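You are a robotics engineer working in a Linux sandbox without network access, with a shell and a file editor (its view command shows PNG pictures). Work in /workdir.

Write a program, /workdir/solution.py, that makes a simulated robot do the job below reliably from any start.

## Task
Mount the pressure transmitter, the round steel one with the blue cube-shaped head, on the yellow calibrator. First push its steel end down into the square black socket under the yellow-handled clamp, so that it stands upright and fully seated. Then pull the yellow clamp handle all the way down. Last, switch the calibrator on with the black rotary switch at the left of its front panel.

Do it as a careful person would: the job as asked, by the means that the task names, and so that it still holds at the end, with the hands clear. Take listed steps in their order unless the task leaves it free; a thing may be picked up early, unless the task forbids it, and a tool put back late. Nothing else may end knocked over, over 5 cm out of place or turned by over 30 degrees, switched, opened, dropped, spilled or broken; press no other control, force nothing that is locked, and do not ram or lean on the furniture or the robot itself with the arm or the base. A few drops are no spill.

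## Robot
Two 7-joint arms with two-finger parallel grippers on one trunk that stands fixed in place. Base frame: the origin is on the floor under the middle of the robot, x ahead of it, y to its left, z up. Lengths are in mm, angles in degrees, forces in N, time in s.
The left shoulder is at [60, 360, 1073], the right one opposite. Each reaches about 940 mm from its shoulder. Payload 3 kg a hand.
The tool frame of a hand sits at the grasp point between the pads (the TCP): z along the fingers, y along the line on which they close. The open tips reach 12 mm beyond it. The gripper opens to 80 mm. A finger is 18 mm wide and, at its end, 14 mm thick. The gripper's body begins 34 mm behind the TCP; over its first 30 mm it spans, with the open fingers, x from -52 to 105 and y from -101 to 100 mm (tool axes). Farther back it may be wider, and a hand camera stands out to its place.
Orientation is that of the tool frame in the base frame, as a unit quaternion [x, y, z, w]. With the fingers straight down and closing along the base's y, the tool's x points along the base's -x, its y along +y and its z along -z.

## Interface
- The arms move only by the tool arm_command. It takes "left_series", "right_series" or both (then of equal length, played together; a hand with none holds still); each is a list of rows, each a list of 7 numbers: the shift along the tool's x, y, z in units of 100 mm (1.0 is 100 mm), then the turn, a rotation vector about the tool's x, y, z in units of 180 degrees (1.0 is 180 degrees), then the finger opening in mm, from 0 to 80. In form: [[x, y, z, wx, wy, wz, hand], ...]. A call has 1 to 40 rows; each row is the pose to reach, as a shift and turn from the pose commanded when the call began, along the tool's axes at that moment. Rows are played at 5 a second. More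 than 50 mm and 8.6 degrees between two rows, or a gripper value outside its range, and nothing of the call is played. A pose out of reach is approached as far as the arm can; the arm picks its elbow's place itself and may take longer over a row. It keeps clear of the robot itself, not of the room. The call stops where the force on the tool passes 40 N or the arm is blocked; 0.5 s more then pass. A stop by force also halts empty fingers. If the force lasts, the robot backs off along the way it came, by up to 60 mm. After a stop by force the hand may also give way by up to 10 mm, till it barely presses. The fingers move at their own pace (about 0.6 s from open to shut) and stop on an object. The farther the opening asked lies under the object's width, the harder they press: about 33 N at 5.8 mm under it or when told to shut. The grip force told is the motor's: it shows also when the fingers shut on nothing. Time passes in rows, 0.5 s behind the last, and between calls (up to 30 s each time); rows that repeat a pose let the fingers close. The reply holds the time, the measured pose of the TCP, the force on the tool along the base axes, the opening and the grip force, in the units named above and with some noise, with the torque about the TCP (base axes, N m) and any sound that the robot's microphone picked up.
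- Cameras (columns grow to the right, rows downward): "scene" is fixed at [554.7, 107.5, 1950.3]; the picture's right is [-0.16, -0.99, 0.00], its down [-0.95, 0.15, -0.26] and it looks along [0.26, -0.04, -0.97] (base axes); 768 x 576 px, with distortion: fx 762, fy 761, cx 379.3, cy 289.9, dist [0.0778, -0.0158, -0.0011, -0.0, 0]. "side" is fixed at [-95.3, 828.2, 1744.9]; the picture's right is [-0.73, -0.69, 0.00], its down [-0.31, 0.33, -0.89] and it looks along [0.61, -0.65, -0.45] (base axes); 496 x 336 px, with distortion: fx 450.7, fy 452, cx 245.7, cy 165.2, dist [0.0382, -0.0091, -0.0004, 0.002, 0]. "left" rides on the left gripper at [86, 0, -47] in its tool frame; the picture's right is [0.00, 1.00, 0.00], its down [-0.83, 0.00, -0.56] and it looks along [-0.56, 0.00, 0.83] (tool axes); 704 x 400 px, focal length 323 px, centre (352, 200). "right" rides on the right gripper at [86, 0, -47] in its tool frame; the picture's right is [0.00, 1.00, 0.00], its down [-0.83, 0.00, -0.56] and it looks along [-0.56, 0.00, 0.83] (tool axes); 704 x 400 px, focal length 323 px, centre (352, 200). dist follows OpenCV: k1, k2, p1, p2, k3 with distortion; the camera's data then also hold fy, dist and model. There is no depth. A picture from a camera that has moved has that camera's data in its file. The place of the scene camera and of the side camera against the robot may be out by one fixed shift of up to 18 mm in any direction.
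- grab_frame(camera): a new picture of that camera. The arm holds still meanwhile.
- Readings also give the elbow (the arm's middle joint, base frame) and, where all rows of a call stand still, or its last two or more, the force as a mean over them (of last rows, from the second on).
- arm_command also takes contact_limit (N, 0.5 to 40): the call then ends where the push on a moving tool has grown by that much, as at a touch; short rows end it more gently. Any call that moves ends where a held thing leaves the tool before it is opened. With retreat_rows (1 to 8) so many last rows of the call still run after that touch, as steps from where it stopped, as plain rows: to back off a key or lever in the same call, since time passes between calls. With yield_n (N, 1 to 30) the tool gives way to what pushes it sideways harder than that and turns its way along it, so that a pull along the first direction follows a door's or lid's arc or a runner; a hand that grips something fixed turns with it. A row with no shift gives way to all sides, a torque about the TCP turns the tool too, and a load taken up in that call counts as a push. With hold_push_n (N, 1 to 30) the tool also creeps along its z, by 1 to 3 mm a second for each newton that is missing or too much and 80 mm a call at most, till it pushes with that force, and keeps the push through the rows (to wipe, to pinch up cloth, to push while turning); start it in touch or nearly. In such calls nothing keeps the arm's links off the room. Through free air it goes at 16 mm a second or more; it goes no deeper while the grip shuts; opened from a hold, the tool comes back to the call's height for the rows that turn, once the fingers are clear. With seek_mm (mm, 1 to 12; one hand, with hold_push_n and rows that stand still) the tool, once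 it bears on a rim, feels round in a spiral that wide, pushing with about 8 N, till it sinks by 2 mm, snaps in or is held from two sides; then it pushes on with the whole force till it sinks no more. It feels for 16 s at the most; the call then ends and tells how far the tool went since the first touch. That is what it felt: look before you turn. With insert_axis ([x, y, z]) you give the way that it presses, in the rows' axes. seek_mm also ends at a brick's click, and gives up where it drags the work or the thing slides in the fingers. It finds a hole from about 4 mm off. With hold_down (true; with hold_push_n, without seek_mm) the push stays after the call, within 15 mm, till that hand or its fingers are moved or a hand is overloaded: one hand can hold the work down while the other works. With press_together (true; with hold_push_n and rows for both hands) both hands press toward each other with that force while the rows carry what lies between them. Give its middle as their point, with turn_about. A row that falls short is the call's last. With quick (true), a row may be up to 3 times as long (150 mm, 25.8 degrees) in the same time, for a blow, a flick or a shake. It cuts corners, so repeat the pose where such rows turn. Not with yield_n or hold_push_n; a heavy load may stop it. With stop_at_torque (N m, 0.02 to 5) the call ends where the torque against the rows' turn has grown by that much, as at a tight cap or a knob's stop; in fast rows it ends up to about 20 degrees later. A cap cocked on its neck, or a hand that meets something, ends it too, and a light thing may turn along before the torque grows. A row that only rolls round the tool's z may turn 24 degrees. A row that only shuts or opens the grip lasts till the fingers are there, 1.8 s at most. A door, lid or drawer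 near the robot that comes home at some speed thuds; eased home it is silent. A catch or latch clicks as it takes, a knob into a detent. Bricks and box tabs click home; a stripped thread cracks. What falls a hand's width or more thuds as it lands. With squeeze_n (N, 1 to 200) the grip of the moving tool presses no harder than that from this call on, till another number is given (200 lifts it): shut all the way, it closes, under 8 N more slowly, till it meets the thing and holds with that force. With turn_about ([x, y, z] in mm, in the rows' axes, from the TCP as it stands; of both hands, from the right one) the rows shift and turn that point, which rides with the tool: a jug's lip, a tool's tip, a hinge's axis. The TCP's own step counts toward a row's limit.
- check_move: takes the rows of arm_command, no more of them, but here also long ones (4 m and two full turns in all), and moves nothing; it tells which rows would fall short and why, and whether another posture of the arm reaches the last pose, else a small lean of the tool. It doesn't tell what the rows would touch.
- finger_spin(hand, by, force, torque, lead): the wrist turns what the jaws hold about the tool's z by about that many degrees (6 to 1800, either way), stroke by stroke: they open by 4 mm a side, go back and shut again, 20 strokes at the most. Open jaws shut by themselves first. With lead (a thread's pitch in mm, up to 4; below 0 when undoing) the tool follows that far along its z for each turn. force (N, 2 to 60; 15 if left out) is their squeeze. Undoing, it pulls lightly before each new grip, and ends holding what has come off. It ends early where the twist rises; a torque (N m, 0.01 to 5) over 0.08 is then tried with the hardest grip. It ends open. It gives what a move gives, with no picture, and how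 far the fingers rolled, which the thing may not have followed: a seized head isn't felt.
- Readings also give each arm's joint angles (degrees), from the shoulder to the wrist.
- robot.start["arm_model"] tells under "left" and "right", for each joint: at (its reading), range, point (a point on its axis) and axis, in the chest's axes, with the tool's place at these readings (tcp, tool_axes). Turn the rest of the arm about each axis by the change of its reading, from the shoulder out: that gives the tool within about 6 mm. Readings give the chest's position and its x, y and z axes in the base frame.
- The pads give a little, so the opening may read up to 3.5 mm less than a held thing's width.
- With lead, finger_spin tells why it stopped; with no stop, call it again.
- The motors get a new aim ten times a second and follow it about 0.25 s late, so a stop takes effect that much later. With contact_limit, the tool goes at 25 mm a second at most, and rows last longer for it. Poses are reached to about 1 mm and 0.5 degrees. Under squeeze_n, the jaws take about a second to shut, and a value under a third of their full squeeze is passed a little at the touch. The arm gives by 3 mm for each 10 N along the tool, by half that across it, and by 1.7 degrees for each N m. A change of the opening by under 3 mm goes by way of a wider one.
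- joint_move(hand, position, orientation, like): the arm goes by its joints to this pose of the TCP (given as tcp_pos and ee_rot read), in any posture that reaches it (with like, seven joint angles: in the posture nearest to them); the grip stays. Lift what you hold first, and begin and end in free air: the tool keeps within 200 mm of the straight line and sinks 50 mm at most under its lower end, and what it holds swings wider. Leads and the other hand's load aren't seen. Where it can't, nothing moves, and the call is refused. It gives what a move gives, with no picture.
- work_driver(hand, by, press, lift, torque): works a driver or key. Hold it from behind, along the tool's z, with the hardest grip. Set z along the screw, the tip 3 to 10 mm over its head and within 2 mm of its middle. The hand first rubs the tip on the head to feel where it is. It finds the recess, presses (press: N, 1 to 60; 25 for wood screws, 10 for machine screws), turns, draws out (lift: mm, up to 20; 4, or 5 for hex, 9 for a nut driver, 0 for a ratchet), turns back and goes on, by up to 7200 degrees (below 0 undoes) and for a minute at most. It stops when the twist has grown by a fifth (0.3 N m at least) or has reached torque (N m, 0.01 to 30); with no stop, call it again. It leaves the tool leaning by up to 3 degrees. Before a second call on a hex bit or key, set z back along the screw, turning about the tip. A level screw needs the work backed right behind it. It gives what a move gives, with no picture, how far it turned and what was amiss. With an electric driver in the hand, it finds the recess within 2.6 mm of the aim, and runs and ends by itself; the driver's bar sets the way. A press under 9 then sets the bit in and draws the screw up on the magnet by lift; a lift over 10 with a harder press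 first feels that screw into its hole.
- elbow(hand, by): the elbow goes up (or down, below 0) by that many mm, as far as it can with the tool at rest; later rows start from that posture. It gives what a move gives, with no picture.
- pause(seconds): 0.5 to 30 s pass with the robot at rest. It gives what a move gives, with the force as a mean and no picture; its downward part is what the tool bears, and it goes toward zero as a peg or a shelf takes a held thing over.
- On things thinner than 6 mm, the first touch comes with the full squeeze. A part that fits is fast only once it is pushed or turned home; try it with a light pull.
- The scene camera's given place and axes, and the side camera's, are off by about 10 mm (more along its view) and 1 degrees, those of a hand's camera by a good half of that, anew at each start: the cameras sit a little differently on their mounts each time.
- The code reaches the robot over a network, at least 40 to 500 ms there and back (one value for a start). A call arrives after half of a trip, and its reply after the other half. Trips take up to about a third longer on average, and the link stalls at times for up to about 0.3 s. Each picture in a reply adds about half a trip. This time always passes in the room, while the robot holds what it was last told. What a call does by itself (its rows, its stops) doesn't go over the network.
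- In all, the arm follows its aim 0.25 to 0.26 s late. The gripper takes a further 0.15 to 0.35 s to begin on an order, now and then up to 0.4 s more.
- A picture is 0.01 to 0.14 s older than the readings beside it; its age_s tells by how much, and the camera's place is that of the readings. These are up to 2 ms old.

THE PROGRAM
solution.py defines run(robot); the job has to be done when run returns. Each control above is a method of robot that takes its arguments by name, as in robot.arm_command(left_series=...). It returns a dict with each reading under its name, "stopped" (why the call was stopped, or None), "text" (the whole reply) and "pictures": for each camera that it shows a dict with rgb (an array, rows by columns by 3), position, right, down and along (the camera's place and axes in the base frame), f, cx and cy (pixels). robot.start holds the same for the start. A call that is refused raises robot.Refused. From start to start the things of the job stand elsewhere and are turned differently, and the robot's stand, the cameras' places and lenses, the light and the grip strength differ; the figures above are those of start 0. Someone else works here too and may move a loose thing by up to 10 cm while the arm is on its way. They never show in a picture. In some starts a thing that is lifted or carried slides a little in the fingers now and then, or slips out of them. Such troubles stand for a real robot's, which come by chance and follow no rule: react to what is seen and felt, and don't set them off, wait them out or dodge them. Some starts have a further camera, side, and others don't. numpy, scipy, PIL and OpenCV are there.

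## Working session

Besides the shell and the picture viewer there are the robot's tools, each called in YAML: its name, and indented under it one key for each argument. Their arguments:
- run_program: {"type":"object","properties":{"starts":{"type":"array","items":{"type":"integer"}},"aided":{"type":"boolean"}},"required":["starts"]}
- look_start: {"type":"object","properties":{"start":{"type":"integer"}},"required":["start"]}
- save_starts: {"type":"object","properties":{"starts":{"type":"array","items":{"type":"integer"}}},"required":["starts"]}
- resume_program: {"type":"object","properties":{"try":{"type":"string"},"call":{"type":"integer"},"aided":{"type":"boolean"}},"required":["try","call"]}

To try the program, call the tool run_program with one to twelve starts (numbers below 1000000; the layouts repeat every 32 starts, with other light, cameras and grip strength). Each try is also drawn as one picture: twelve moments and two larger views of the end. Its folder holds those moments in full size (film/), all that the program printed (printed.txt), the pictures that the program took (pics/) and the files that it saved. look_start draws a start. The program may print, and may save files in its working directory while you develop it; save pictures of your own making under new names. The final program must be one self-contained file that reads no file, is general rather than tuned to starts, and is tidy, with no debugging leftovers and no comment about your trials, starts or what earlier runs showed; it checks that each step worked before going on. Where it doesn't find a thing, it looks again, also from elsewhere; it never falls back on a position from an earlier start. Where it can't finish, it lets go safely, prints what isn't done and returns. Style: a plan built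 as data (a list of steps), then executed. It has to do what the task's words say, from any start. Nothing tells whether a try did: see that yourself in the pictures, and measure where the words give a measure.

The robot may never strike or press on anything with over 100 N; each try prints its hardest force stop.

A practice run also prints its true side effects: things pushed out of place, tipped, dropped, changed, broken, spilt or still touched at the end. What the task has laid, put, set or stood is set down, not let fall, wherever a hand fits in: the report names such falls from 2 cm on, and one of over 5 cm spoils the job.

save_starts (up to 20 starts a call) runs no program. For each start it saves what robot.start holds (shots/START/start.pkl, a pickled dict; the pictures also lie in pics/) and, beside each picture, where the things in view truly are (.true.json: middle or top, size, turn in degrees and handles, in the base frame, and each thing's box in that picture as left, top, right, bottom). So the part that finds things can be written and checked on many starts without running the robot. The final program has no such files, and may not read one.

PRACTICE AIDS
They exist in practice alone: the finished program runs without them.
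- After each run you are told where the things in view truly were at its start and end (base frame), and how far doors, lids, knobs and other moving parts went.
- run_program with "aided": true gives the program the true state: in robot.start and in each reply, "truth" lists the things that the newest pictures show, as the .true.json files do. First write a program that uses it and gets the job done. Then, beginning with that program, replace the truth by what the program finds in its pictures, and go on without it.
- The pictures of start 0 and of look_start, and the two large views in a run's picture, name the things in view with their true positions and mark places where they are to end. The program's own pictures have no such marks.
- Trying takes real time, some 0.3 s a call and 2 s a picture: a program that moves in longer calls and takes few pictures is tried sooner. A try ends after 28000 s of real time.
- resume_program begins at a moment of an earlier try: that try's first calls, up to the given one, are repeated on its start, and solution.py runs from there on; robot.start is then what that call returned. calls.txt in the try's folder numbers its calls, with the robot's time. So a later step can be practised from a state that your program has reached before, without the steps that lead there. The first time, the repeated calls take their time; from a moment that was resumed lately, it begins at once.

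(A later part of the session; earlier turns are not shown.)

```bash
cd /workdir && cat src/c_sight.py
```

```text
# ---------------------------------------------------------------- how things look

Body = namedtuple("Body", "frame solids")              # solids and their pose in a camera's frame
Marks = namedtuple("Marks", "points pixels normals colours blur")
Fit = namedtuple("Fit", "state cover share count")     # share: how much of the outline was found

BLACK, YELLOW, BLUE, STEEL, HIDING = range(5)


class Solid:
    """The convex hull of some corners, padded by a radius."""

    def __init__(self, corners, radius, colour):
        self.corners, self.radius, self.colour = np.array(corners, float), radius, colour
        padded = (self.corners[:, None] + radius * lattice(*[(-1, 1)] * 3)).reshape(-1, 3)
        self.planes = np.unique(ConvexHull(padded).equations.round(4), axis=0)


def block(low, high, radius=0, colour=HIDING):
    return Solid(lattice(*zip(np.add(low, radius), np.subtract(high, radius))), radius, colour)


def prism(a, b, radius, sides, colour, first=0):
    """A prism about the line from a to b, which runs along x or along z."""
    ring = [turn(unit(np.subtract(b, a)), first + 360 * k / sides) @ Y * radius for k in range(sides)]
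    return Solid(np.r_[np.add(a, ring), np.add(b, ring)], 0, colour)


def mirrored(*solids, spread=0):
    return [Solid((solid.corners + spread / 2 * Y) * [1, side, 1], solid.radius, solid.colour)
            for solid in solids for side in (1, -1)]


RIG_SOLIDS = [
    block((-32.1, -28.3, 12.9), (-25, 28.3, 32), 1.1, BLACK),            # walls of the socket
    block((25, -28.3, 12.9), (32.1, 28.3, 32), 1.1, BLACK),
    *mirrored(block((-32.1, 21, 12.9), (32.1, 28.3, 32), 1.1, BLACK),
              block((136.3, 105.4, 1.6), (164, 115, 155.4), 4.5, BLACK),  # corner guards
              block((296, 105.4, 1.6), (322, 115, 155.4), 4.5, BLACK),
              block((57, 13, 12), (83, 28, 166))),                       # posts
    block((138.4, -54.9, 91.9), (139.4, 54.9, 121.4), 0, BLACK),         # frame of the display
    Solid([(230.4, -45, 185.8), (230.4, 45, 185.8)], 5.5, BLACK),           # carrying handle
    prism((117, -68, 50.7), (139, -68, 50.7), 12.5, 12, BLACK),          # pressure dial
    prism((134, 75, 45), (139, 75, 45), 12.8, 12, BLACK),                # base of the switch
    block((143, -108.8, 11), (319, 108.8, 150.3), 4, YELLOW),            # case
    block((140, -105, 0), (143, 105, 150)),                              # front panel
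    block((116, 62, 29), (130, 88, 61)),                                 # bar of the switch
    block((55, -38, 120), (85, 38, 168)),                                # bolts of the clamp
]
LEVER_SOLIDS = [Solid([(70.7, 0, 300), (80, 0, 360)], 10.2, YELLOW), *[block(*box) for box in LEVER]]
FINGER_SOLIDS = [block((-9.5, 2, -4.6), (9.6, 9.1, 9.6), 0, BLACK), block((-9.5, -0.5, -4.6), (9.6, 2, 9.6)),
                 block((-9, 9.5, -5), (9, 14.5, 9.6)), block((-10.5, 9.5, -40), (10.5, 24, -5))]
HEAD_MIDDLE = np.array([0, 0, 81.0])
TRANSMITTER_SOLIDS = [
    block((-14.9, -14.9, 66), (14.9, 14.9, 96.3), 3.5, BLUE),
    prism((15, 0, 81), (21, 0, 81), 7, 8, HIDING),                       # cable gland
    prism((0, 0, 23), (0, 0, 55), 17.6, 16, STEEL),                      # label
    prism((0, 0, 55), (0, 0, 64), 17.4, 16, STEEL),
    prism((0, 0, 16), (0, 0, 23), 17.4, 16, STEEL),
    prism((0, 0, 0), (0, 0, 14), 21.1, 6, STEEL, 30),                    # hexagonal foot
]
TRANSMITTER_CORE = [*TRANSMITTER_SOLIDS[:2], prism((0, 0, 0), (0, 0, 64), 17.5, 8, STEEL)]


def ray_entries(body, rays):
    """How far each ray of the camera goes till it meets each solid, or inf; also for stacked frames."""
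    inverse = np.linalg.inv(body.frame)
    ways = np.float32(inverse[..., :3, :3] @ rays.T)
    entries = []
    for solid in body.solids:
        rates = np.float32(solid.planes[:, :3]) @ ways + 1e-9
        crossings = np.float32(-solid.planes @ inverse[..., 3:]) / rates
        enter, leave = np.where(rates < 0, crossings, 0).max(-2), np.where(rates > 0, crossings, np.inf).min(-2)
        entries.append(np.where(enter < leave, enter, np.inf))
    return np.array(entries)


def first_hits(rays, bodies):
    return np.min([ray_entries(body, rays).min(0) for body in bodies], 0)


def hidden(points, bodies):
    """Which points of the camera's frame lie behind one of the bodies."""
    return first_hits(unit(points), bodies) < np.linalg.norm(points, axis=1) - 3


def ramp(values, low, high):
    return np.clip((values - low) / (high - low), 0, 1)


# ---------------------------------------------------------------- pictures

class View:
    """One picture, free of distortion, and the camera's pose as it was given (base frame)."""

    def __init__(self, camera, picture, opening=None):
        self.camera = camera
        self.fingers = None if opening is None else mirrored(*FINGER_SOLIDS, spread=opening)
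        self.given = pose(np.array([picture[axis] for axis in ("right", "down", "along")]).T, picture["position"])
        self.focal = np.array([picture["f"], picture.get("fy", picture["f"])])
        self.centre = np.array([picture["cx"], picture["cy"]]) - 0.5
        rgb = np.asarray(picture["rgb"], np.float32)
        self.size = np.array(rgb.shape[1::-1])
        if picture.get("dist") is not None:
            matrix = np.c_[np.r_[np.diag(self.focal), [[0, 0]]], [*self.centre, 1]]
            maps = cv2.initUndistortRectifyMap(matrix, np.array(picture["dist"], float), None, matrix,
                                               rgb.shape[1::-1], cv2.CV_32FC1)
            rgb = cv2.remap(rgb, *maps, cv2.INTER_LINEAR, borderMode=cv2.BORDER_REPLICATE)
        self.classify(cv2.GaussianBlur(rgb / np.percentile(rgb, 70), (0, 0), 0.6))

    def classify(self, rgb):
        """Masks of the colours, judged against the bench's pale blue, and shades that step at their edges."""
        red, green, blue = cv2.split(rgb)
        light = self.light = (red + green + blue) / 3
        coolness, blueness = (blue - red) / (blue + red + 0.1), (blue - green) / (blue + green + 0.2)
        pale = (coolness > 0.05) & (coolness < 0.24) & (green > 1.09 * red) & (light > 0.65)
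        usual = [np.median(image[pale]) for image in (coolness, blueness)] if pale.mean() > 0.04 else (0.12, 0.03)
        coolness, blueness = coolness - usual[0], blueness - usual[1]
        deep_blue = ramp(blueness, 0.04, 0.08) * ramp(coolness, 0.04, 0.1)
        self.bench = np.float32((coolness > -0.055) & (light > 0.33) & (deep_blue < 0.5))
        self.masks = np.array([ramp(rgb.max(2), 0.72, 0.5), ramp(coolness, -0.25, -0.37), deep_blue, 1 - deep_blue])
        self.shades = np.array([-light, red - blue, 2 * blue - green - red, light + 2 * (red - blue)])

    def project(self, points):
        return self.centre + self.focal * points[..., :2] / np.maximum(points[..., 2:], 1)

    def rays(self, pixels):
        return unit(np.c_[(pixels - self.centre) / self.focal, np.ones(len(pixels))])

    def shows(self, pixels, margin=0):
        return ((pixels >= margin) & (pixels <= self.size - 1 - margin)).all(-1)

    def sample(self, image, pixels):
        return ndimage.map_coordinates(image, [pixels[..., 1], pixels[..., 0]], order=1, mode="nearest")

    def spot(self, frames, points, image):
        """For each frame, the mean of an image over those of its points that are in the picture."""
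        pixels = self.project(place(frames, points))
        shown = self.shows(pixels)
        return (self.sample(image, pixels) * shown).sum(-1) / np.maximum(shown.sum(-1), len(points) / 2)

    def outline(self, body, others):
        """Marks along those parts of a body's outline that nothing hides."""
        found = [np.zeros((0, 7))]
        for owner, solid in enumerate(body.solids):
            corners = place(body.frame, solid.corners)
            if solid.colour == HIDING or corners[:, 2].min() < 15:
                continue
            hull = corners[cv2.convexHull(np.float32(self.project(corners)), returnPoints=False)[:, 0]]
            ends = np.roll(hull, -1, 0)
            counts = np.minimum(np.linalg.norm(self.project(hull) - self.project(ends), axis=1) / 5 + 0.4, 25)
            for a, b, outward, count in zip(hull, ends, unit(np.cross(ends, hull) + 1e-9), counts.astype(int)):
                points = a + (np.arange(count)[:, None] + 0.7) / (count + 0.4) * (b - a) + solid.radius * outward
                found.append(np.hstack([points, np.tile([*outward, owner], (count, 1))]))
        points, outward, owners = np.split(np.concatenate(found), [3, 6], axis=1)
        colours = np.array([solid.colour for solid in body.solids])
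        own = colours[owners[:, 0].astype(int)]
        beside = points + outward * (0.3 + 1.5 * points[:, 2:] / self.focal[0])
        entries = ray_entries(body, unit(beside))
        merging = np.isfinite(entries) & (colours[:, None] == own) & (own != STEEL)
        covered = (entries < np.linalg.norm(beside, axis=1) - 3) | merging
        covered &= np.arange(len(colours))[:, None] != owners.T
        pixels = self.project(points)
        good = self.shows(pixels, 4) & ~covered.any(0) & ~hidden(beside, others)
        return Marks(place(np.linalg.inv(body.frame), points[good]), pixels[good],
                     unit(outward[good, :2] / self.focal), own[good],
                     np.hypot(0.6, 0.4 * self.focal[0] / points[good, 2]))

    def edges(self, marks, offsets):
        """How strongly the picture shows each mark's kind of edge at these offsets along its normal."""
        strengths = np.zeros((len(marks.pixels), len(offsets)))
        for colour in set(marks.colours):
            own = marks.colours == colour
            normals = marks.normals[own, None]
            line = marks.pixels[own, None] + offsets[:, None] * normals
            step = self.sample(self.shades[colour], line - normals) - self.sample(self.shades[colour], line + normals)
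            inside = self.sample(self.masks[colour], line - 2 * normals)
            strengths[own] = (np.abs(step) if colour == STEEL else np.maximum(step, 0)) * inside
        return strengths


def nearest_edges(strengths, offsets):
    """For each row, where its best peak near the middle lies, and how far that can be trusted."""
    before, here, after = strengths[:, :-2], strengths[:, 1:-1], strengths[:, 2:]
    merit = np.where((here > before) & (here >= after), here * np.exp(-(offsets[1:-1] / 2.5) ** 2), 0)
    at = np.arange(len(merit)), merit.argmax(1)
    shift = (after - before)[at] / np.maximum(2 * (2 * here - before - after)[at], 1e-6)
    return offsets[1:-1][at[1]] + np.clip(shift, -1, 1) * (offsets[1] - offsets[0]), ramp(merit[at], 0.05, 0.2)


def best_draw(strengths, slopes, start):
    """Search a normal spread of states for the one that puts most marks on edges."""
    random = np.random.default_rng(0)
    table, middle = ramp(strengths, 0.06, 0.25), strengths.shape[1] // 2
    axes = np.linalg.svd(slopes, full_matrices=False)[2][:9]
    centre, root = axes @ start, np.eye(len(axes))
    origin, slopes = slopes @ start, slopes @ axes.T
    for _ in range(9):
        blur = max(0.4 * np.median(np.linalg.norm(slopes @ root, axis=1)), 0.7)
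        smooth = ndimage.gaussian_filter1d(table, blur, axis=1, mode="constant") * (1 + blur / 2)
        draws = centre + 1.2 * random.normal(size=(1200, len(axes))) @ root.T
        columns = np.clip(np.rint(draws @ slopes.T - origin) + middle, 0, 2 * middle).astype(int)
        scores = np.minimum(smooth, 1)[np.arange(len(table)), columns].sum(1) - 0.6 * (draws ** 2).sum(1)
        elite = draws[np.argsort(-scores)[:60]]
        centre, root = elite.mean(0), np.linalg.cholesky(np.cov(elite.T) + 1e-6 * np.eye(len(axes)))
    return centre @ axes


def fit(mean, cover, shown):
    """Correct a normally spread guess till outlines fall on the edges in the pictures.

    shown(state) lists what is to be seen, as (view, body, the other bodies).
    """
    root = np.linalg.cholesky(cover)
    draw = np.zeros(len(mean))
    for searching in (True, True, False, False, False):
        state = mean + root @ draw
        sights = [(view, view.outline(body, others)) for view, body, others in shown(state)]
        blur = np.concatenate([marks.blur for _, marks in sights])
        if len(blur) < 6:
            return Fit(mean, cover, 0, 0)

        def moved(change):
            return np.concatenate([(view.project(place(body.frame, marks.points)) - marks.pixels) * marks.normals
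                                   for (view, marks), (_, body, _) in zip(sights, shown(state + change))]).sum(1)

        slopes = np.array([moved(column / 100) for column in root.T]).T * 100
        reach = int(np.clip(3.5 * np.linalg.norm(slopes, axis=1).max(), 5, 70))
        offsets = np.arange(-reach, reach + 1) if searching else np.arange(-4, 4.1, 0.5)
        strengths = np.concatenate([view.edges(marks, offsets) for view, marks in sights])
        if searching:
            draw = best_draw(strengths, slopes, draw)
            continue
        misses, trust = nearest_edges(strengths, offsets)
        for _ in range(3):
            agreement = trust / (1 + (misses / (1.5 * blur)) ** 2) ** 2
            weighted = slopes.T * agreement / (2 * blur) ** 2
            information = np.eye(len(mean)) + weighted @ slopes
            step = np.linalg.solve(information, weighted @ misses - draw)
            draw, misses = draw + step, misses - slopes @ step
    share = np.mean((trust > 0.3) & (np.abs(misses) < 1.5 * blur))
    return Fit(mean + root @ draw, root @ np.linalg.solve(information, root.T), share, len(blur))


def nudged(frame, change):
    """The frame shifted and turned in its own axes (mm and degrees)."""
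    return frame @ pose(turn(change[3:], 1), change[:3])
```

```bash
cd /workdir && cat src/d_eyes.py
```

```text
# ---------------------------------------------------------------- finding things

CAMERAS = ("left", "right", "scene", "side")
RIG_DOUBT, HAND_CAMERA_DOUBT, FIXED_CAMERA_DOUBT = (20, 20, 2, 0.02, 0.02, 3), (5, 0.4), (13, 0.7)
DRIFT = np.r_[0.2, 0.2, 0.2, 0, 0, 0.03, np.repeat([(0.1, 0.03)] * 4, 3)]
CASE_TOP = np.array([230.0, 0, 150])
RIG_PATTERN = [     # points, what they look like, weight
    (lattice((160, 195, 270, 305), (-90, -45, 0, 45, 90), (150,)), YELLOW, 1.0),
    (np.r_[lattice((110, 350), (-80, 0, 80), (150,)), lattice((170, 290), (-140, 140), (150,))], YELLOW, -0.5),
    (np.r_[lattice((-28, 28), (-15, 15), (32,)), lattice((-15, 15), (-24, 24), (32,))], BLACK, 1.5),
    (lattice((-42, 0, 45), (-40, 40), (12,)), BLACK, -0.7),
    (np.r_[lattice((-70,), (-30, 30), (0,)), lattice((-30, 20), (-75, 75), (0,))], BLACK, -0.7),
]
HEAD_HEIGHTS = {"upright": (81, 81 + SEAT), "lying": (16,)}
STANDING_DOUBT, LYING_DOUBT = (5, 5, 1, 0.2, 0.2, 8), (5, 5, 3, 4, 4, 8)
HELD_DOUBT = (4, 1.5, 4, 0.7, 5, 5)
LIKELY = 0.4


def blobs(mask, least):
    """Centre pixels and areas of a mask's patches, the largest first."""
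    cleaned = cv2.morphologyEx(np.uint8(mask > 0.5), cv2.MORPH_OPEN, np.ones((3, 3)))
    _, _, stats, centres = cv2.connectedComponentsWithStats(cleaned)
    areas = stats[:, cv2.CC_STAT_AREA]
    return [(centres[k], areas[k]) for k in 1 + np.argsort(-areas[1:]) if areas[k] >= least]


def at_height(view, camera, pixel, height):
    """Where a pixel's ray from this camera pose meets a level, and how far off that is."""
    ray = camera[:3, :3] @ view.rays(pixel[None])[0]
    distance = (height - camera[2, 3]) / (ray[2] or 1e-9)
    return camera[:3, 3] + distance * ray, distance


def rig_guesses(view):
    """Rough poses of the rig in the base frame, from its yellow case and black socket."""
    smooth = [cv2.GaussianBlur(mask, (0, 0), 2) for mask in view.masks]
    turned = np.array([pose(turn(Z, yaw)) @ pose(position=-CASE_TOP) for yaw in range(0, 360, 4)])
    shifts = lattice(range(-100, 101, 10), range(-100, 101, 10), (0,))
    guesses = []
    for pixel, _ in blobs(view.masks[YELLOW], 300)[:3]:
        top, distance = at_height(view, view.given, pixel, BENCH_HEIGHT + CASE_TOP[2])
        if 0 < distance < 2500:
            frames = np.repeat(turned, len(shifts), 0)
            frames[:, :3, 3] += top + np.tile(shifts, (len(turned), 1))
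            seen = np.linalg.inv(view.given) @ frames
            scores = sum(weight * view.spot(seen, points, smooth[colour]) for points, colour, weight in RIG_PATTERN)
            for _ in range(3):
                best = np.argmax(scores)
                guesses.append((scores[best], frames[best]))
                scores[np.linalg.norm(frames[:, :3, 3] - frames[best, :3, 3], axis=1) < 35] = -9
    return [frame for score, frame in sorted(guesses, key=lambda guess: -guess[0])[:4] if score > 0.4]


def resting_poses(middle, manner):
    """The ways in which the transmitter can rest with the middle of its head at this point."""
    bases = [np.eye(3)] if manner == "upright" else [turn(Y, 93) @ turn(Z, roll) for roll in range(0, 360, 90)]
    return np.array([pose(turn(Z, yaw) @ base, middle) @ pose(position=-HEAD_MIDDLE)
                     for base in bases for yaw in range(0, 360, 15)])


class Eyes:
    """Keeps the estimates of the rig's pose and of each camera's mounting error, and finds things."""

    def __init__(self, cell):
        self.cell = cell
        self.anchor = self.state = self.cover = None

    # -- pictures

    def view(self, camera, reply):
        opening = self.cell.reading.get(f"{camera}_gripper_width")
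        return View(camera, reply["pictures"][camera], opening)

    def grab(self, camera):
        return self.view(camera, self.cell.robot.grab_frame(camera=camera))

    def look(self, arm):
        """A new picture from a hand, which also corrects the estimates."""
        view = self.grab(arm.side)
        arm.offset = (view.given @ np.linalg.inv(CAMERA))[:3, 3] - arm.reported()[:3, 3]
        if arm.load is not None:
            self.cell.transmitter = arm.tool() @ arm.load
        self.register(view)
        return view

    def overviews(self):
        """A new picture from the camera overhead, if the rig can be made out in it."""
        view = self.grab("scene")
        return [view] if self.register(view) else []

    def bodies(self, view, state=None, transmitter=True):
        """The rig, then the fingers if it is a hand's picture, then the other known things."""
        state = self.state if state is None else state
        error = state[6:].reshape(-1, 6)[CAMERAS.index(view.camera)]
        correction = np.linalg.inv(nudged(np.eye(4), error))
        rig = correction @ np.linalg.inv(view.given) @ nudged(self.anchor, state[:6])
        bodies = [Body(rig, RIG_SOLIDS)]
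        if view.fingers:
            bodies.append(Body(correction @ np.linalg.inv(CAMERA), view.fingers))
        bodies.append(Body(rig @ lever_at(self.cell.lever_angle), LEVER_SOLIDS))
        if transmitter and self.cell.transmitter is not None:
            bodies.append(Body(rig @ self.cell.transmitter, TRANSMITTER_SOLIDS))
        return bodies

    # -- the rig

    def match(self, view, k=0):
        """Fit the estimates to the outline of the view's k-th body."""
        def shown(state):
            bodies = self.bodies(view, state)
            return [(view, bodies.pop(k), bodies)]

        return fit(self.state, self.cover, shown)

    def adopt(self, found):
        self.state, self.cover = found.state, found.cover
        self.cell.rig = nudged(self.anchor, self.state[:6])

    def register(self, view):
        """Correct the estimates by the fingers' outline and then the rig's; False if that was not found."""
        self.cover = self.cover + np.diag(DRIFT ** 2)
        for k in (1, 0) if view.fingers else (0,):
            found = self.match(view, k)
            if found.share > 0.55:
                self.adopt(found)
        return found.share > 0.55

    def is_sure(self):
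        return self.cell.rig is not None and np.trace(self.cover[:3, :3]) < 3 ** 2

    def find_rig(self, view):
        """Start the estimates afresh from this picture; False if it does not show the calibrator."""
        doubt = np.r_[RIG_DOUBT, np.repeat([HAND_CAMERA_DOUBT] * 2 + [FIXED_CAMERA_DOUBT] * 2, 3)]
        self.state, self.cover = np.zeros(len(doubt)), np.diag(doubt ** 2)
        tried = []
        for self.anchor in rig_guesses(view):
            found = self.match(view)
            if found.share > 0.55 and found.count > (150 if view.fingers else 50):
                tried.append((found.share * found.count, self.anchor, found))
        if tried:
            _, self.anchor, found = max(tried, key=lambda entry: entry[0])
            self.adopt(found)
        return bool(tried)

    # -- the transmitter

    def likeness(self, views, frames):
        """How well poses that share the place of the head explain the pictures' colours; 1 is perfect."""
        total, weight = np.zeros(len(frames)), 0.6
        disc = lattice(range(-90, 91, 3), range(-90, 91, 3))
        disc = disc[np.hypot(*disc.T) < 91]
        for view in views:
            bodies = self.bodies(view, transmitter=False)
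            seen = bodies[0].frame @ frames
            middle = place(seen[0], HEAD_MIDDLE)
            across = unit(np.cross(middle, Y))
            points = middle + disc @ [across, np.cross(across, unit(middle))]
            pixels, rays = view.project(points), unit(points)
            limit = np.where(view.shows(pixels), first_hits(rays, bodies), 0)
            entries = ray_entries(Body(seen, TRANSMITTER_CORE), rays)
            part = np.where(entries.min(0) < limit, entries.argmin(0), 3)
            blue, black, bench = (view.sample(mask, pixels) for mask in (view.masks[BLUE], view.masks[BLACK], view.bench))
            around = (np.hypot(*disc.T) < 36) & (limit > np.linalg.norm(middle))
            evidence = np.array([2 * blue - 1, 4 * black - 2, 0.1 - 0.25 * bench - blue, -blue * around])
            total += evidence[part, np.arange(len(disc))].sum(1) / 150
            weight += around[np.hypot(*disc.T) < 20].mean()
        return total / max(weight - 0.6, 0.6)

    def refine(self, views, guess, doubt, axes=np.eye(3)):
        """Fit the transmitter's outline; the doubt is along and about these axes, through its head."""
        about = pose(axes, place(guess, HEAD_MIDDLE))
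        scenes = [(view, self.bodies(view, transmitter=False)) for view in views]

        def frame(state):
            return nudged(about, state) @ np.linalg.inv(about) @ guess

        def shown(state):
            return [(view, Body(bodies[0].frame @ frame(state), TRANSMITTER_SOLIDS), bodies) for view, bodies in scenes]

        found = fit(np.zeros(6), np.diag(np.square(doubt, dtype=float)), shown)
        return frame(found.state), found.share

    def follow(self, view, guess):
        """The pose of the transmitter if it rests near the guess, else None."""
        frame, _ = self.refine([view], guess, STANDING_DOUBT if tilt(guess) < 30 else LYING_DOUBT)
        return frame if self.likeness([view], frame[None])[0] > LIKELY else None

    def held(self, view, tool, guess):
        """The pose of the transmitter between the fingers, where it can slide and swing, or None."""
        across = tool[:3, 1]
        forward = unit(np.cross(across, guess[:3, 2]))
        frame, _ = self.refine([view], guess, HELD_DOUBT, np.c_[forward, across, np.cross(forward, across)])
        return frame if self.likeness([view], frame[None])[0] > LIKELY else None

    def search(self, views):
        """The transmitter's pose, wherever on the bench it stands or lies, or None."""
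        guesses = []
        for view in views:
            camera = np.linalg.inv(self.bodies(view)[0].frame)
            for (pixel, area), (manner, heights) in itertools.product(blobs(view.masks[BLUE], 30), HEAD_HEIGHTS.items()):
                for height in heights:
                    middle, distance = at_height(view, camera, pixel, height)
                    size = area * (distance / view.focal[0]) ** 2 * view.rays(pixel[None])[0, 2] ** 3
                    inside = np.all((middle[:2] > WORK_AREA[0]) & (middle[:2] < WORK_AREA[1]))
                    if distance > 0 and inside and 300 < size < 2600:
                        frames = resting_poses(middle, manner)
                        scores = self.likeness(views, frames)
                        guesses.append((scores.max(), frames[scores.argmax()], manner))
        found = []
        for _, guess, manner in sorted(guesses, key=lambda entry: -entry[0])[:3]:
            frame, share = self.refine(views, guess, STANDING_DOUBT if manner == "upright" else LYING_DOUBT)
            found.append((self.likeness(views, frame[None])[0], share, frame))
        likeness, _, frame = max(found, key=lambda entry: entry[0] + entry[1], default=(0, 0, None))
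        return frame if likeness > LIKELY else None

    def clutter(self, views):
        """Boxes around whatever stands loose on the bench: what no picture shows to be empty."""
        step, levels = 8, np.arange(4, 130, 10)
        axes = [np.arange(low + 14, high, step) for low, high in zip(*WORK_AREA)]
        shape = len(axes[0]), len(axes[1]), len(levels)
        voxels = lattice(*axes, levels)
        empty, seen = np.zeros(len(voxels), bool), np.zeros(len(voxels), int)
        for view in views:
            bodies = self.bodies(view)
            points = place(bodies[0].frame, voxels)
            pixels = view.project(points)
            clear = view.shows(pixels) & ~empty
            clear[clear] = np.isinf(first_hits(unit(points[clear]), bodies))
            bare = cv2.morphologyEx(view.bench, cv2.MORPH_CLOSE, np.ones((3, 3)))
            empty[clear] = view.sample(bare, pixels[clear]) > 0.9
            seen += clear
        heights = 10 * np.cumprod(~empty.reshape(shape), 2).sum(2)
        ground = voxels.reshape(*shape, 3)[:, :, 0]
        known = self.cell.obstacles(lever=False, clutter=False)[1:] + [LEADS]
        loose = (heights >= 20) & (seen.reshape(shape)[..., :2].max(2) >= 2) & (box_gaps(ground, known) > 12)
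        labels, count = ndimage.label(ndimage.binary_opening(loose, np.ones((2, 2))))
        return [((*(ground[labels == k].min(0)[:2] - step / 2), 0),
                 (*(ground[labels == k].max(0)[:2] + step / 2), np.percentile(heights[labels == k], 80)))
                for k in range(1, count + 1)]

    # -- the clamp and the switch

    def dial(self, view, frames, stripe, beside, image):
        """For each frame of the rig, how far a stripe in plain sight outshines both of its sides."""
        rig, *others = self.bodies(view)
        frames = rig.frame @ frames
        middles = place(frames, stripe.mean(0, keepdims=True))[:, 0]
        sides = np.maximum(*[view.spot(frames, stripe + sign * beside, image) for sign in (1, -1)])
        in_sight = view.shows(view.project(middles)) & ~hidden(middles, others[:1])
        return (view.spot(frames, stripe, image) - sides) * in_sight

    def lever_angle(self, view):
        """How far the clamp's handle is pulled down, or None if the picture does not show it."""
        angles = np.arange(-2, LEVER_SWING + 8, 0.5)
        stripe = HANDLE + lattice(range(-28, 29, 4)) * HANDLE_AXIS
        stripe = np.r_[stripe - 6 * X, stripe + 6 * X]
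        scores = self.dial(view, np.array([lever_at(angle) for angle in angles]), stripe, 22 * X, view.masks[YELLOW])
        return float(np.median(angles[scores > scores.max() - 0.1])) if scores.max() > 0.75 else None

    def switch_angle(self, view):
        """How far the switch's white mark leans to the right, or None if the picture does not show it."""
        trials = lattice(range(-45, 46, 5), range(-2, 3), range(-2, 3))
        frames = np.array([pose(turn(X, angle), (SWITCH_FACE, SWITCH[1] + y, SWITCH[2] + z)) for angle, y, z in trials])
        scores = self.dial(view, frames, lattice((0,), (0,), range(3, 11)), 3 * Y, view.light)
        return trials[np.argmax(scores), 0] if scores.max() > 0.2 else None
```

```bash
cd /workdir && cat src/e_job.py; cat devrun.py; cat work/data.py; cat show.py; cat work/pic.py
```

```text
# ---------------------------------------------------------------- the job

REST_POSTURES = [np.array([swing, -35, 0, 105, 0, 105, 0], float) for swing in (-15, 0, -35, 15)]
LOOKOUT_HEIGHT = BENCH_HEIGHT + 540
RIG_MIDDLE = np.array([10.0, 20, 40])
SEARCH_SPOTS = np.array([(-120, 20, 40), (-60, -250, 40), (-120, 300, 40), (60, -130, 40), (60, 150, 40)], float)
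VIEWPOINTS = [(-20, 30, 300), (15, 30, 300), (-40, 45, 380), (35, 45, 380)]     # swing, elevation, distance
CLAMPED, SWITCHED_ON = LEVER_SWING - 4, 20


class Job:
    def __init__(self, robot):
        self.robot = robot
        self.cell = Cell(robot)
        self.eyes = Eyes(self.cell)
        self.arm = None         # the arm at work

    # -- arms and viewpoints

    def other_arm(self):
        return next(arm for arm in self.cell.arms if arm is not self.arm)

    def rest(self, arm):
        """Put an arm out of the way."""
        for posture in REST_POSTURES:
            if arm.route(posture) is not None:
                return arm.travel(posture)
        raise Trouble(f"the {arm.side} arm has no free way back")

    def look_at(self, target, swing, elevation=55, distance=400):
        """Take a picture of the target with the working hand, from about its shoulder's side."""
        way = target - place(np.linalg.inv(self.cell.rig), self.arm.chain.shoulder)
        heading = np.clip(np.degrees(np.arctan2(way[1], way[0])), -40, 20) + swing
        boxes = self.cell.obstacles()
        choice = self.arm.best(look_strokes(target, heading, elevation, distance, boxes), boxes)
        if choice is not None:
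            self.arm.begin(choice, 80)
        return self.eyes.look(self.arm)

    def views_of(self, target):
        """Pictures from where the hand is, and then from one viewpoint after the other."""
        yield self.eyes.look(self.arm)
        for viewpoint in VIEWPOINTS:
            yield self.look_at(target, *viewpoint)

    def measure(self, gauge, target):
        """The first answer that the gauge gives from pictures of the target."""
        for answer in map(gauge, self.views_of(target)):
            if answer is not None:
                return answer
        raise Trouble("no picture shows whether it worked")

    def employ(self, arm):
        """Put this arm to work and the other at rest, and match its camera to the rig."""
        self.arm = arm
        self.rest(self.other_arm())
        for swing in (25, -25):
            self.look_at(RIG_MIDDLE, swing)

    def choose(self, strokes, **obstacles):
        """The best of strokes(arm, boxes); the arm at work is kept unless the other does clearly better."""
        def best(arm):
            boxes = self.cell.obstacles(**obstacles)
            return arm.best(strokes(arm, boxes), boxes, from_here=arm.load is not None)

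        choice = best(self.arm)
        if self.arm.load is None and (choice is None or choice.score < 24):
            self.rest(self.arm)
            rival = best(self.other_arm())
            if rival and (choice is None or rival.score > choice.score + 5):
                self.employ(rival.arm)
                return best(rival.arm)
        return choice

    # -- the calibrator

    def first_views(self):
        """Pictures from every camera: as things stand, then with the hands moved apart and raised."""
        cameras = [camera for camera in CAMERAS[::-1] if camera in self.robot.start["pictures"]]
        yield self.eyes.grab("scene")
        for shift, heading in itertools.product((0, 120), (0, 35, -35)):
            for arm, side in zip(self.cell.arms, (1, -1)):
                spot = arm.chain.shoulder + (330, side * shift, 0)
                tool = pose(attitude(heading, 10), (*spot[:2], LOOKOUT_HEIGHT))
                arm.send(polyline([arm.aim, tool])[1:])
            yield from map(self.eyes.grab, cameras)

    def find_calibrator(self):
        if not any(map(self.eyes.find_rig, self.first_views())):
            raise Trouble("no picture shows the calibrator")
        self.employ(min(self.cell.arms, key=lambda arm: np.linalg.norm(arm.chain.shoulder - self.cell.rig[:3, 3])))

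    def knows_calibrator(self):
        return self.eyes.is_sure()

    # -- the transmitter

    def survey(self):
        """Find the transmitter and the other loose things."""
        views = self.eyes.overviews()
        rough = self.cell.transmitter = self.eyes.search(views)
        for spot in ([] if rough is None else [rough[:3, 3] + 40 * Z]) + list(SEARCH_SPOTS):
            self.cell.transmitter = None
            views = views[-3:] + [self.look_at(spot, swing) for swing in (25, -25)]
            self.cell.transmitter = self.eyes.search(views)
            if self.cell.transmitter is not None:
                self.cell.clutter = self.eyes.clutter(views)
                return
            views += self.eyes.overviews()
        raise Trouble("no picture shows the transmitter")

    def plan_transfer(self):
        """A way to the socket, or else to a place on the bench from which there is one."""
        choice = self.choose(lambda arm, boxes: transfer_strokes(arm, seats(), boxes), transmitter=False)
        if choice is None:
            goals = stopovers(self.cell.arms, self.cell.obstacles(transmitter=False))
            choice = self.choose(lambda arm, boxes: transfer_strokes(arm, goals, boxes), transmitter=False)
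        if choice is None:
            raise Trouble("no hand has a way with the transmitter")
        return choice

    def mount(self):
        if self.cell.transmitter is None:
            self.survey()
            if self.is_seated():
                return
        choice = self.plan_transfer()
        self.pick_up(choice)
        self.deliver(choice.stroke.detail)

    def pick_up(self, choice):
        """Close in on the head, looking at each stage whether it is still there, and grasp it."""
        arm, planned = self.arm, self.cell.transmitter
        grasp = backed(choice.stroke.poses[0], -APPROACH)
        arm.begin(choice, GRASP_OPENING)
        for distance in (35, 0):
            seen = self.cell.transmitter = self.eyes.follow(self.eyes.look(arm), self.cell.transmitter)
            shift = None if seen is None else place(seen, HEAD_MIDDLE) - place(planned, HEAD_MIDDLE)
            if seen is None or np.linalg.norm(shift) > 7 or apart(seen, planned)[1] > 15:
                raise Trouble("the transmitter is no longer where it was")
            arm.move(backed(shifted(grasp, shift), distance), mm=5, contact_limit=5)
        arm.settle(shifted(grasp, shift), 1.5)
        arm.grip(0)
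        if not HEAD_WIDTH - 4 < arm.width() < HEAD_WIDTH + 18:
            raise Trouble("the fingers did not get hold of the transmitter's head")
        arm.load = np.linalg.inv(choice.stroke.detail.grip)

    def check_load(self):
        """See how the transmitter sits in the hand now."""
        arm = self.arm
        view = self.eyes.look(arm)
        seen = self.eyes.held(view, arm.tool(), self.cell.transmitter) if arm.holds() else None
        if seen is None:
            raise Trouble("the transmitter is not in the hand as it should be")
        self.cell.transmitter, arm.load = seen, np.linalg.inv(arm.tool()) @ seen

    def deliver(self, transfer):
        """Carry the transmitter to its goal and stand it there, following how it shifts in the hand."""
        arm, way = self.arm, transfer.carry
        for _ in range(16):
            if way:
                arm.move(way[0], mm=15)
                way = way[1:]
            else:
                over = shifted(transfer.goal, (HOVER - transfer.goal[2, 3]) * Z)
                if apart(self.cell.transmitter, over)[0] > 1 or tilt(self.cell.transmitter) > 1.2:
                    target = over @ np.linalg.inv(arm.load)
                    arm.move(target, mm=5, contact_limit=5)
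                    arm.settle(target)
                elif self.lower(transfer.goal):
                    return self.release()
            self.check_load()
            distance, angle = apart(np.linalg.inv(arm.load), transfer.grip)
            if distance > 5 or angle > 6:
                transfer = self.plan_transfer().stroke.detail
                way = transfer.carry
        raise Trouble("the transmitter could not be stood in its place")

    def lower(self, goal):
        """Push the transmitter down onto the goal; False, and lifted again, if it stayed above it."""
        arm, start, level = self.arm, self.arm.tool(), goal[2, 3]
        if not arm.go(arm.lowered_to(level + 8), mm=3, contact_limit=4) and arm.holds() and level == SEAT:
            arm.send([arm.aim] * 2, hold_push_n=10, seek_mm=5, insert_axis=(-arm.tool()[2, :3]).tolist())
        arm.go(arm.lowered_to(level - 8), mm=2, contact_limit=10)
        self.check_load()
        if self.cell.transmitter[2, 3] < level + 4:
            return True
        arm.move(start, mm=5)
        return False

    def release(self):
        arm = self.arm
        arm.load = None
        arm.grip(GRASP_OPENING)
        arm.move(backed(arm.tool(), APPROACH), mm=15)
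        left = self.cell.transmitter
        standing = pose(turn(Z, np.degrees(np.arctan2(left[1, 0], left[0, 0]))), left[:3, 3])
        self.cell.transmitter = self.eyes.follow(self.eyes.look(arm), standing)

    def is_seated(self):
        frame = self.cell.transmitter
        return frame is not None and tilt(frame) < 4 and np.all(np.abs(frame[:3, 3] - SEAT * Z) < (8, 4, 4))

    # -- the clamp

    def pull_clamp(self):
        start = self.cell.lever_angle
        choice = self.choose(lambda arm, boxes: clamp_strokes(start, boxes), lever=False)
        if choice is None:
            raise Trouble("no hand reaches the clamp's handle")
        arm, grasp = self.arm, choice.stroke.detail
        arm.begin(choice, HANDLE_OPENING)
        self.eyes.look(arm)
        arm.move(cage(grasp, start), mm=5, contact_limit=6)
        arm.grip(CAGE_OPENING)
        slowly_from = max(LEVER_SWING - 6, start)
        if arm.go(*[cage(grasp, angle) for angle in np.linspace(start, slowly_from, 28)], dwell=2):
            arm.go(*[cage(grasp, angle) for angle in np.linspace(slowly_from, LEVER_SWING + 6, 36)], contact_limit=10)
        arm.grip(HANDLE_OPENING)
        arm.move(backed(arm.tool(), 90), mm=15)

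    def is_clamped(self):
        self.cell.lever_angle = max(self.measure(self.eyes.lever_angle, PIVOT - 70 * X), 0)
        return self.cell.lever_angle > CLAMPED

    # -- the switch

    def switch_on(self):
        choice = self.choose(lambda arm, boxes: switch_strokes(boxes))
        if choice is None:
            raise Trouble("no hand reaches the switch")
        arm = self.arm
        (far, near), push, out = choice.stroke.detail
        arm.begin(choice, 80)
        self.eyes.look(arm)
        arm.move(near, mm=15)
        self.eyes.look(arm)
        arm.settle(near)
        arm.move(push[0], mm=5, contact_limit=6)
        arm.settle(push[0])
        arm.sounds = ""
        for nudge in polyline(push, 1.2)[1:]:
            if not arm.go(nudge) or "click" in arm.sounds or np.linalg.norm(arm.force()) > 16:
                break
        arm.move(shifted(arm.tool(), 1.5 * Y), shifted(arm.tool(), 1.5 * Y - (SWITCH_OVERLAP + 8) * X), mm=4)
        arm.move(out, far, mm=12)

    def is_on(self):
        return self.measure(self.eyes.switch_angle, SWITCH) > SWITCHED_ON

    # -- the end

    def step_back(self):
        self.look_at(RIG_MIDDLE + 50 * Z, *VIEWPOINTS[0])

    def all_holds(self):
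        seat = self.cell.transmitter
        self.cell.transmitter = self.measure(lambda view: self.eyes.follow(view, seat), seat[:3, 3] + 60 * Z)
        return self.is_seated() and self.is_clamped() and self.is_on()

    def withdraw(self):
        self.rest(self.arm)

    def hands_clear(self):
        boxes = self.cell.obstacles()
        return all(clearance([arm.tool()], hand(arm.opening), boxes)[0] > 50 for arm in self.cell.arms)

    def let_go(self):
        """After a mishap: set down what the hand holds, open it and draw it back."""
        arm = self.arm
        if arm is None:
            return
        if arm.holds():
            arm.go(arm.lowered_to(-30), mm=3, contact_limit=6)
        arm.load = None
        arm.grip(max(arm.opening, HANDLE_OPENING))
        arm.retreat()
        if not self.is_seated():
            self.cell.transmitter = None


Step = namedtuple("Step", "name act check tries")

PLAN = [
    Step("find the calibrator", Job.find_calibrator, Job.knows_calibrator, 3),
    Step("seat the transmitter in the socket", Job.mount, Job.is_seated, 10),
    Step("pull the clamp handle down", Job.pull_clamp, Job.is_clamped, 3),
    Step("switch the calibrator on", Job.switch_on, Job.is_on, 4),
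    Step("see that everything holds", Job.step_back, Job.all_holds, 2),
    Step("take the hands away", Job.withdraw, Job.hands_clear, 2),
]


def carry_out(job, step):
    """Try a step till its check passes; False if it never does."""
    for _ in range(step.tries):
        try:
            step.act(job)
            if step.check(job):
                return True
        except Trouble as trouble:
            print(f"{step.name}: {trouble}")
            job.let_go()
    return False


def run(robot):
    job = Job(robot)
    for number, step in enumerate(PLAN):
        if not carry_out(job, step):
            print("Not done:", "; ".join(left.name for left in PLAN[number:]))
            return
    print("Done: the transmitter is seated and clamped, and the calibrator is on.")
import sys,time,traceback; sys.path.insert(0,'/workdir')
from dev import *
import main
S={}
def chain(n=5,skip=('send','go','move','grab','look','view','note2','grab2','<listcomp>','carry_out','run')):
    f=sys._getframe(2);o=[]
    while f and f.f_code.co_name!='carry_out':
        if f.f_code.co_name not in skip: o.append(f.f_code.co_name)
        f=f.f_back
    return o[:n]
note=Arm.note
def note2(a,reply):
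    ok=note(a,reply);n=chain()
    if a.cell.rig is not None and ('travel' not in n or not ok): say(a,a.side[0]+' '+'<'.join(n[:2]))
    return ok
Arm.note=note2
def grab2(e,camera):
    r=e.cell.robot.grab_frame(camera=camera);c=e.cell
    LOG.append((chain()[0],camera,{k:v for k,v in c.reading.items() if k not in('pictures','arm_model')},r,dict(lever=c.lever_angle,load=[a.load for a in c.arms],chain=chain())));S['last']=r
    return e.view(camera,r)
Eyes.grab=grab2
def truth_item():
    if 'truth' not in S['last']: return None
    t=named(S['last']).get('pressure transmitter')
    return t
def report(name):
    f=getattr(Eyes,name)
    def g(e,*a,**k):
        t0=time.process_time();out=f(e,*a,**k);o=f'   [{len(LOG)-1}] {name} ';r=S['last'];T=named(r) if 'truth' in r else {}
        if name in('follow','held','search'):
            t=T.get('pressure transmitter')
            if out is None: o+='NONE'
            else: o+=f'{out[:3,3]} tilt {tilt(out):.1f} yaw {np.degrees(np.arctan2(out[1,0],out[0,0])):.0f}'
            if t:
                c=place(np.linalg.inv(e.cell.rig),t['centre']);o+=f" | true centre {c} tilt {t['tilt']} yaw {(t['yaw']-90-np.degrees(np.arctan2(e.cell.rig[1,0],e.cell.rig[0,0]))+180)%360-180:.0f}"
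                if out is not None: o+=f' ERR {place(out,48*Z)-c}'
        elif name=='register':
            o+=str(out)+' '+a[0].camera
            if 'F' in S: d=np.linalg.inv(S['F'])@e.cell.rig;o+=f' rig err {d[:3,3]} {np.degrees(d[1,0]):.2f}'
        elif name=='clutter': o+=str([np.r_[b[0][:2],b[1]].round().astype(int).tolist() for b in out])
        else: o+=f"{out} true {T.get('transmitter clamp' if name=='lever_angle' else 'loop calibrator power switch',{}).get('now')}"
        print(o);return out
    setattr(Eyes,name,g)
for n in('follow','held','search','register','clutter','lever_angle','switch_angle'): report(n)
choose=Job.choose
def choose2(j,*a,**k):
    c=choose(j,*a,**k);print('   choose',chain()[0],c and (c.arm.side,round(c.score,1),round(float(c.stroke.gap),1),round(float(c.stroke.cost),1)));return c
Job.choose=choose2
def run(robot):
    if 'truth' in robot.start: S['F']=rig_of(robot.start)
    try: main.run(robot)
    except Exception: print(traceback.format_exc())
    finally: pickle.dump(LOG,open('log.pkl','wb'));print('-'*2450)
import sys;sys.path.insert(0,'/workdir')
import glob,pickle,re,cv2
from dev import *
from grid import grid
def logs(pat='01[0-9]',start='*'):
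    for d in sorted(glob.glob(f'/workdir/runs/{pat}_start{start}/log.pkl')):
        L=pickle.load(open(d,'rb'));n=int(re.search(r'start(\d+)',d)[1])
        F=next((rig_of(e[3]) for e in L if 'truth' in e[3] and 'transmitter port' in named(e[3])),None)
        yield d.split('/')[-2],n,L,F
def vw(e):
    tag,side,prev,r=e[:4];w=prev.get(side+'_gripper_width');v=View(side,r['pictures'][side],None if w is None else float(w));v.rgb=r['pictures'][side]['rgb'];v.tag=tag;return v
def draw(v,items,s=2,flip=True):
    im=cv2.resize(v.rgb[...,::-1],None,fx=s,fy=s,interpolation=cv2.INTER_CUBIC)
    off=np.arange(-4,4.1,.5)
    for m in items:
        if not len(m.pixels): continue
        miss,tr=nearest_edges(v.edges(m,off),off)
        for p,n,mi,t,b in zip(m.pixels,m.normals,miss,tr,m.blur):
            c=(0,0,255) if t<.3 else (0,255,0) if abs(mi)<1.5*b else (255,0,255)
            q=((p+.5)*s-.5)*16;cv2.circle(im,tuple(q.astype(int)),22,c,-1,cv2.LINE_AA,4)
            if t>=.3: cv2.line(im,tuple(q.astype(int)),tuple((q+n*mi*s*16).astype(int)),c,1,cv2.LINE_AA,4)
    return cv2.rotate(im,cv2.ROTATE_180) if flip and v.fingers else im
class Fake:
    def __init__(s,start): s.start=start
def replay(L,upto):
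    """Eyes after registering the log's views up to this one."""
    import bench
    st=dict(bench.load(0)[0]);c=Cell(Fake(st));e=Eyes(c);views=[]
    for k,en in enumerate(L[:upto+1]):
        v=vw(en);views.append(v);c.lever_angle=en[4]['lever']
        if c.rig is None: e.find_rig(v)
        else: e.register(v)
    return e,views
import sys,glob,re
# show.py RUN[:start] ... : the mounting part of the logs, briefly
full='-a' in sys.argv
for a in sys.argv[1:]:
  if a[0]=='-': continue
  n,_,st=a.partition(':')
  for d in sorted(glob.glob(f'/workdir/runs/{n}_start{st or "*"}')):
    print('#####',d.split('/')[-1])
    for l in open(d+'/printed.txt'):
        l=re.sub(r' M \[[^]]*\]| q \[[^]]*\]|np.float64|the force on the tool changed by as much.*| \[\]$','',l.rstrip());l=re.sub(r' +',' ',l).replace('[ ','[')
        if 'choose pull_clamp' in l and not full: break
        if 'register True' in l or l.startswith('---') or ('-b' in sys.argv and re.match(r'[lr] ',l) and 'stopped' not in l and 'heard' not in l): continue
        print(l[:330])
from data import *
# pic.py RUN:START:k,k,k ...
ims=[]
for a in sys.argv[2:]:
    run,st,ks=a.split(':');name,n,L,F=next(logs(run,st))
    for k in map(int,ks.split(',')):
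        e=L[k];im=e[3]['pictures'][e[1]]['rgb'][...,::-1].copy()
        im=cv2.rotate(im,cv2.ROTATE_180) if e[1] in('left','right') else cv2.resize(im,None,fx=400/im.shape[0],fy=400/im.shape[0],interpolation=cv2.INTER_AREA)
        cv2.putText(im,f'{n}:{k} {e[0]}',(2,14),0,.5,(0,0,255),1);ims.append(im)
grid(ims,'/workdir/work/a.png',int(sys.argv[1]))
```

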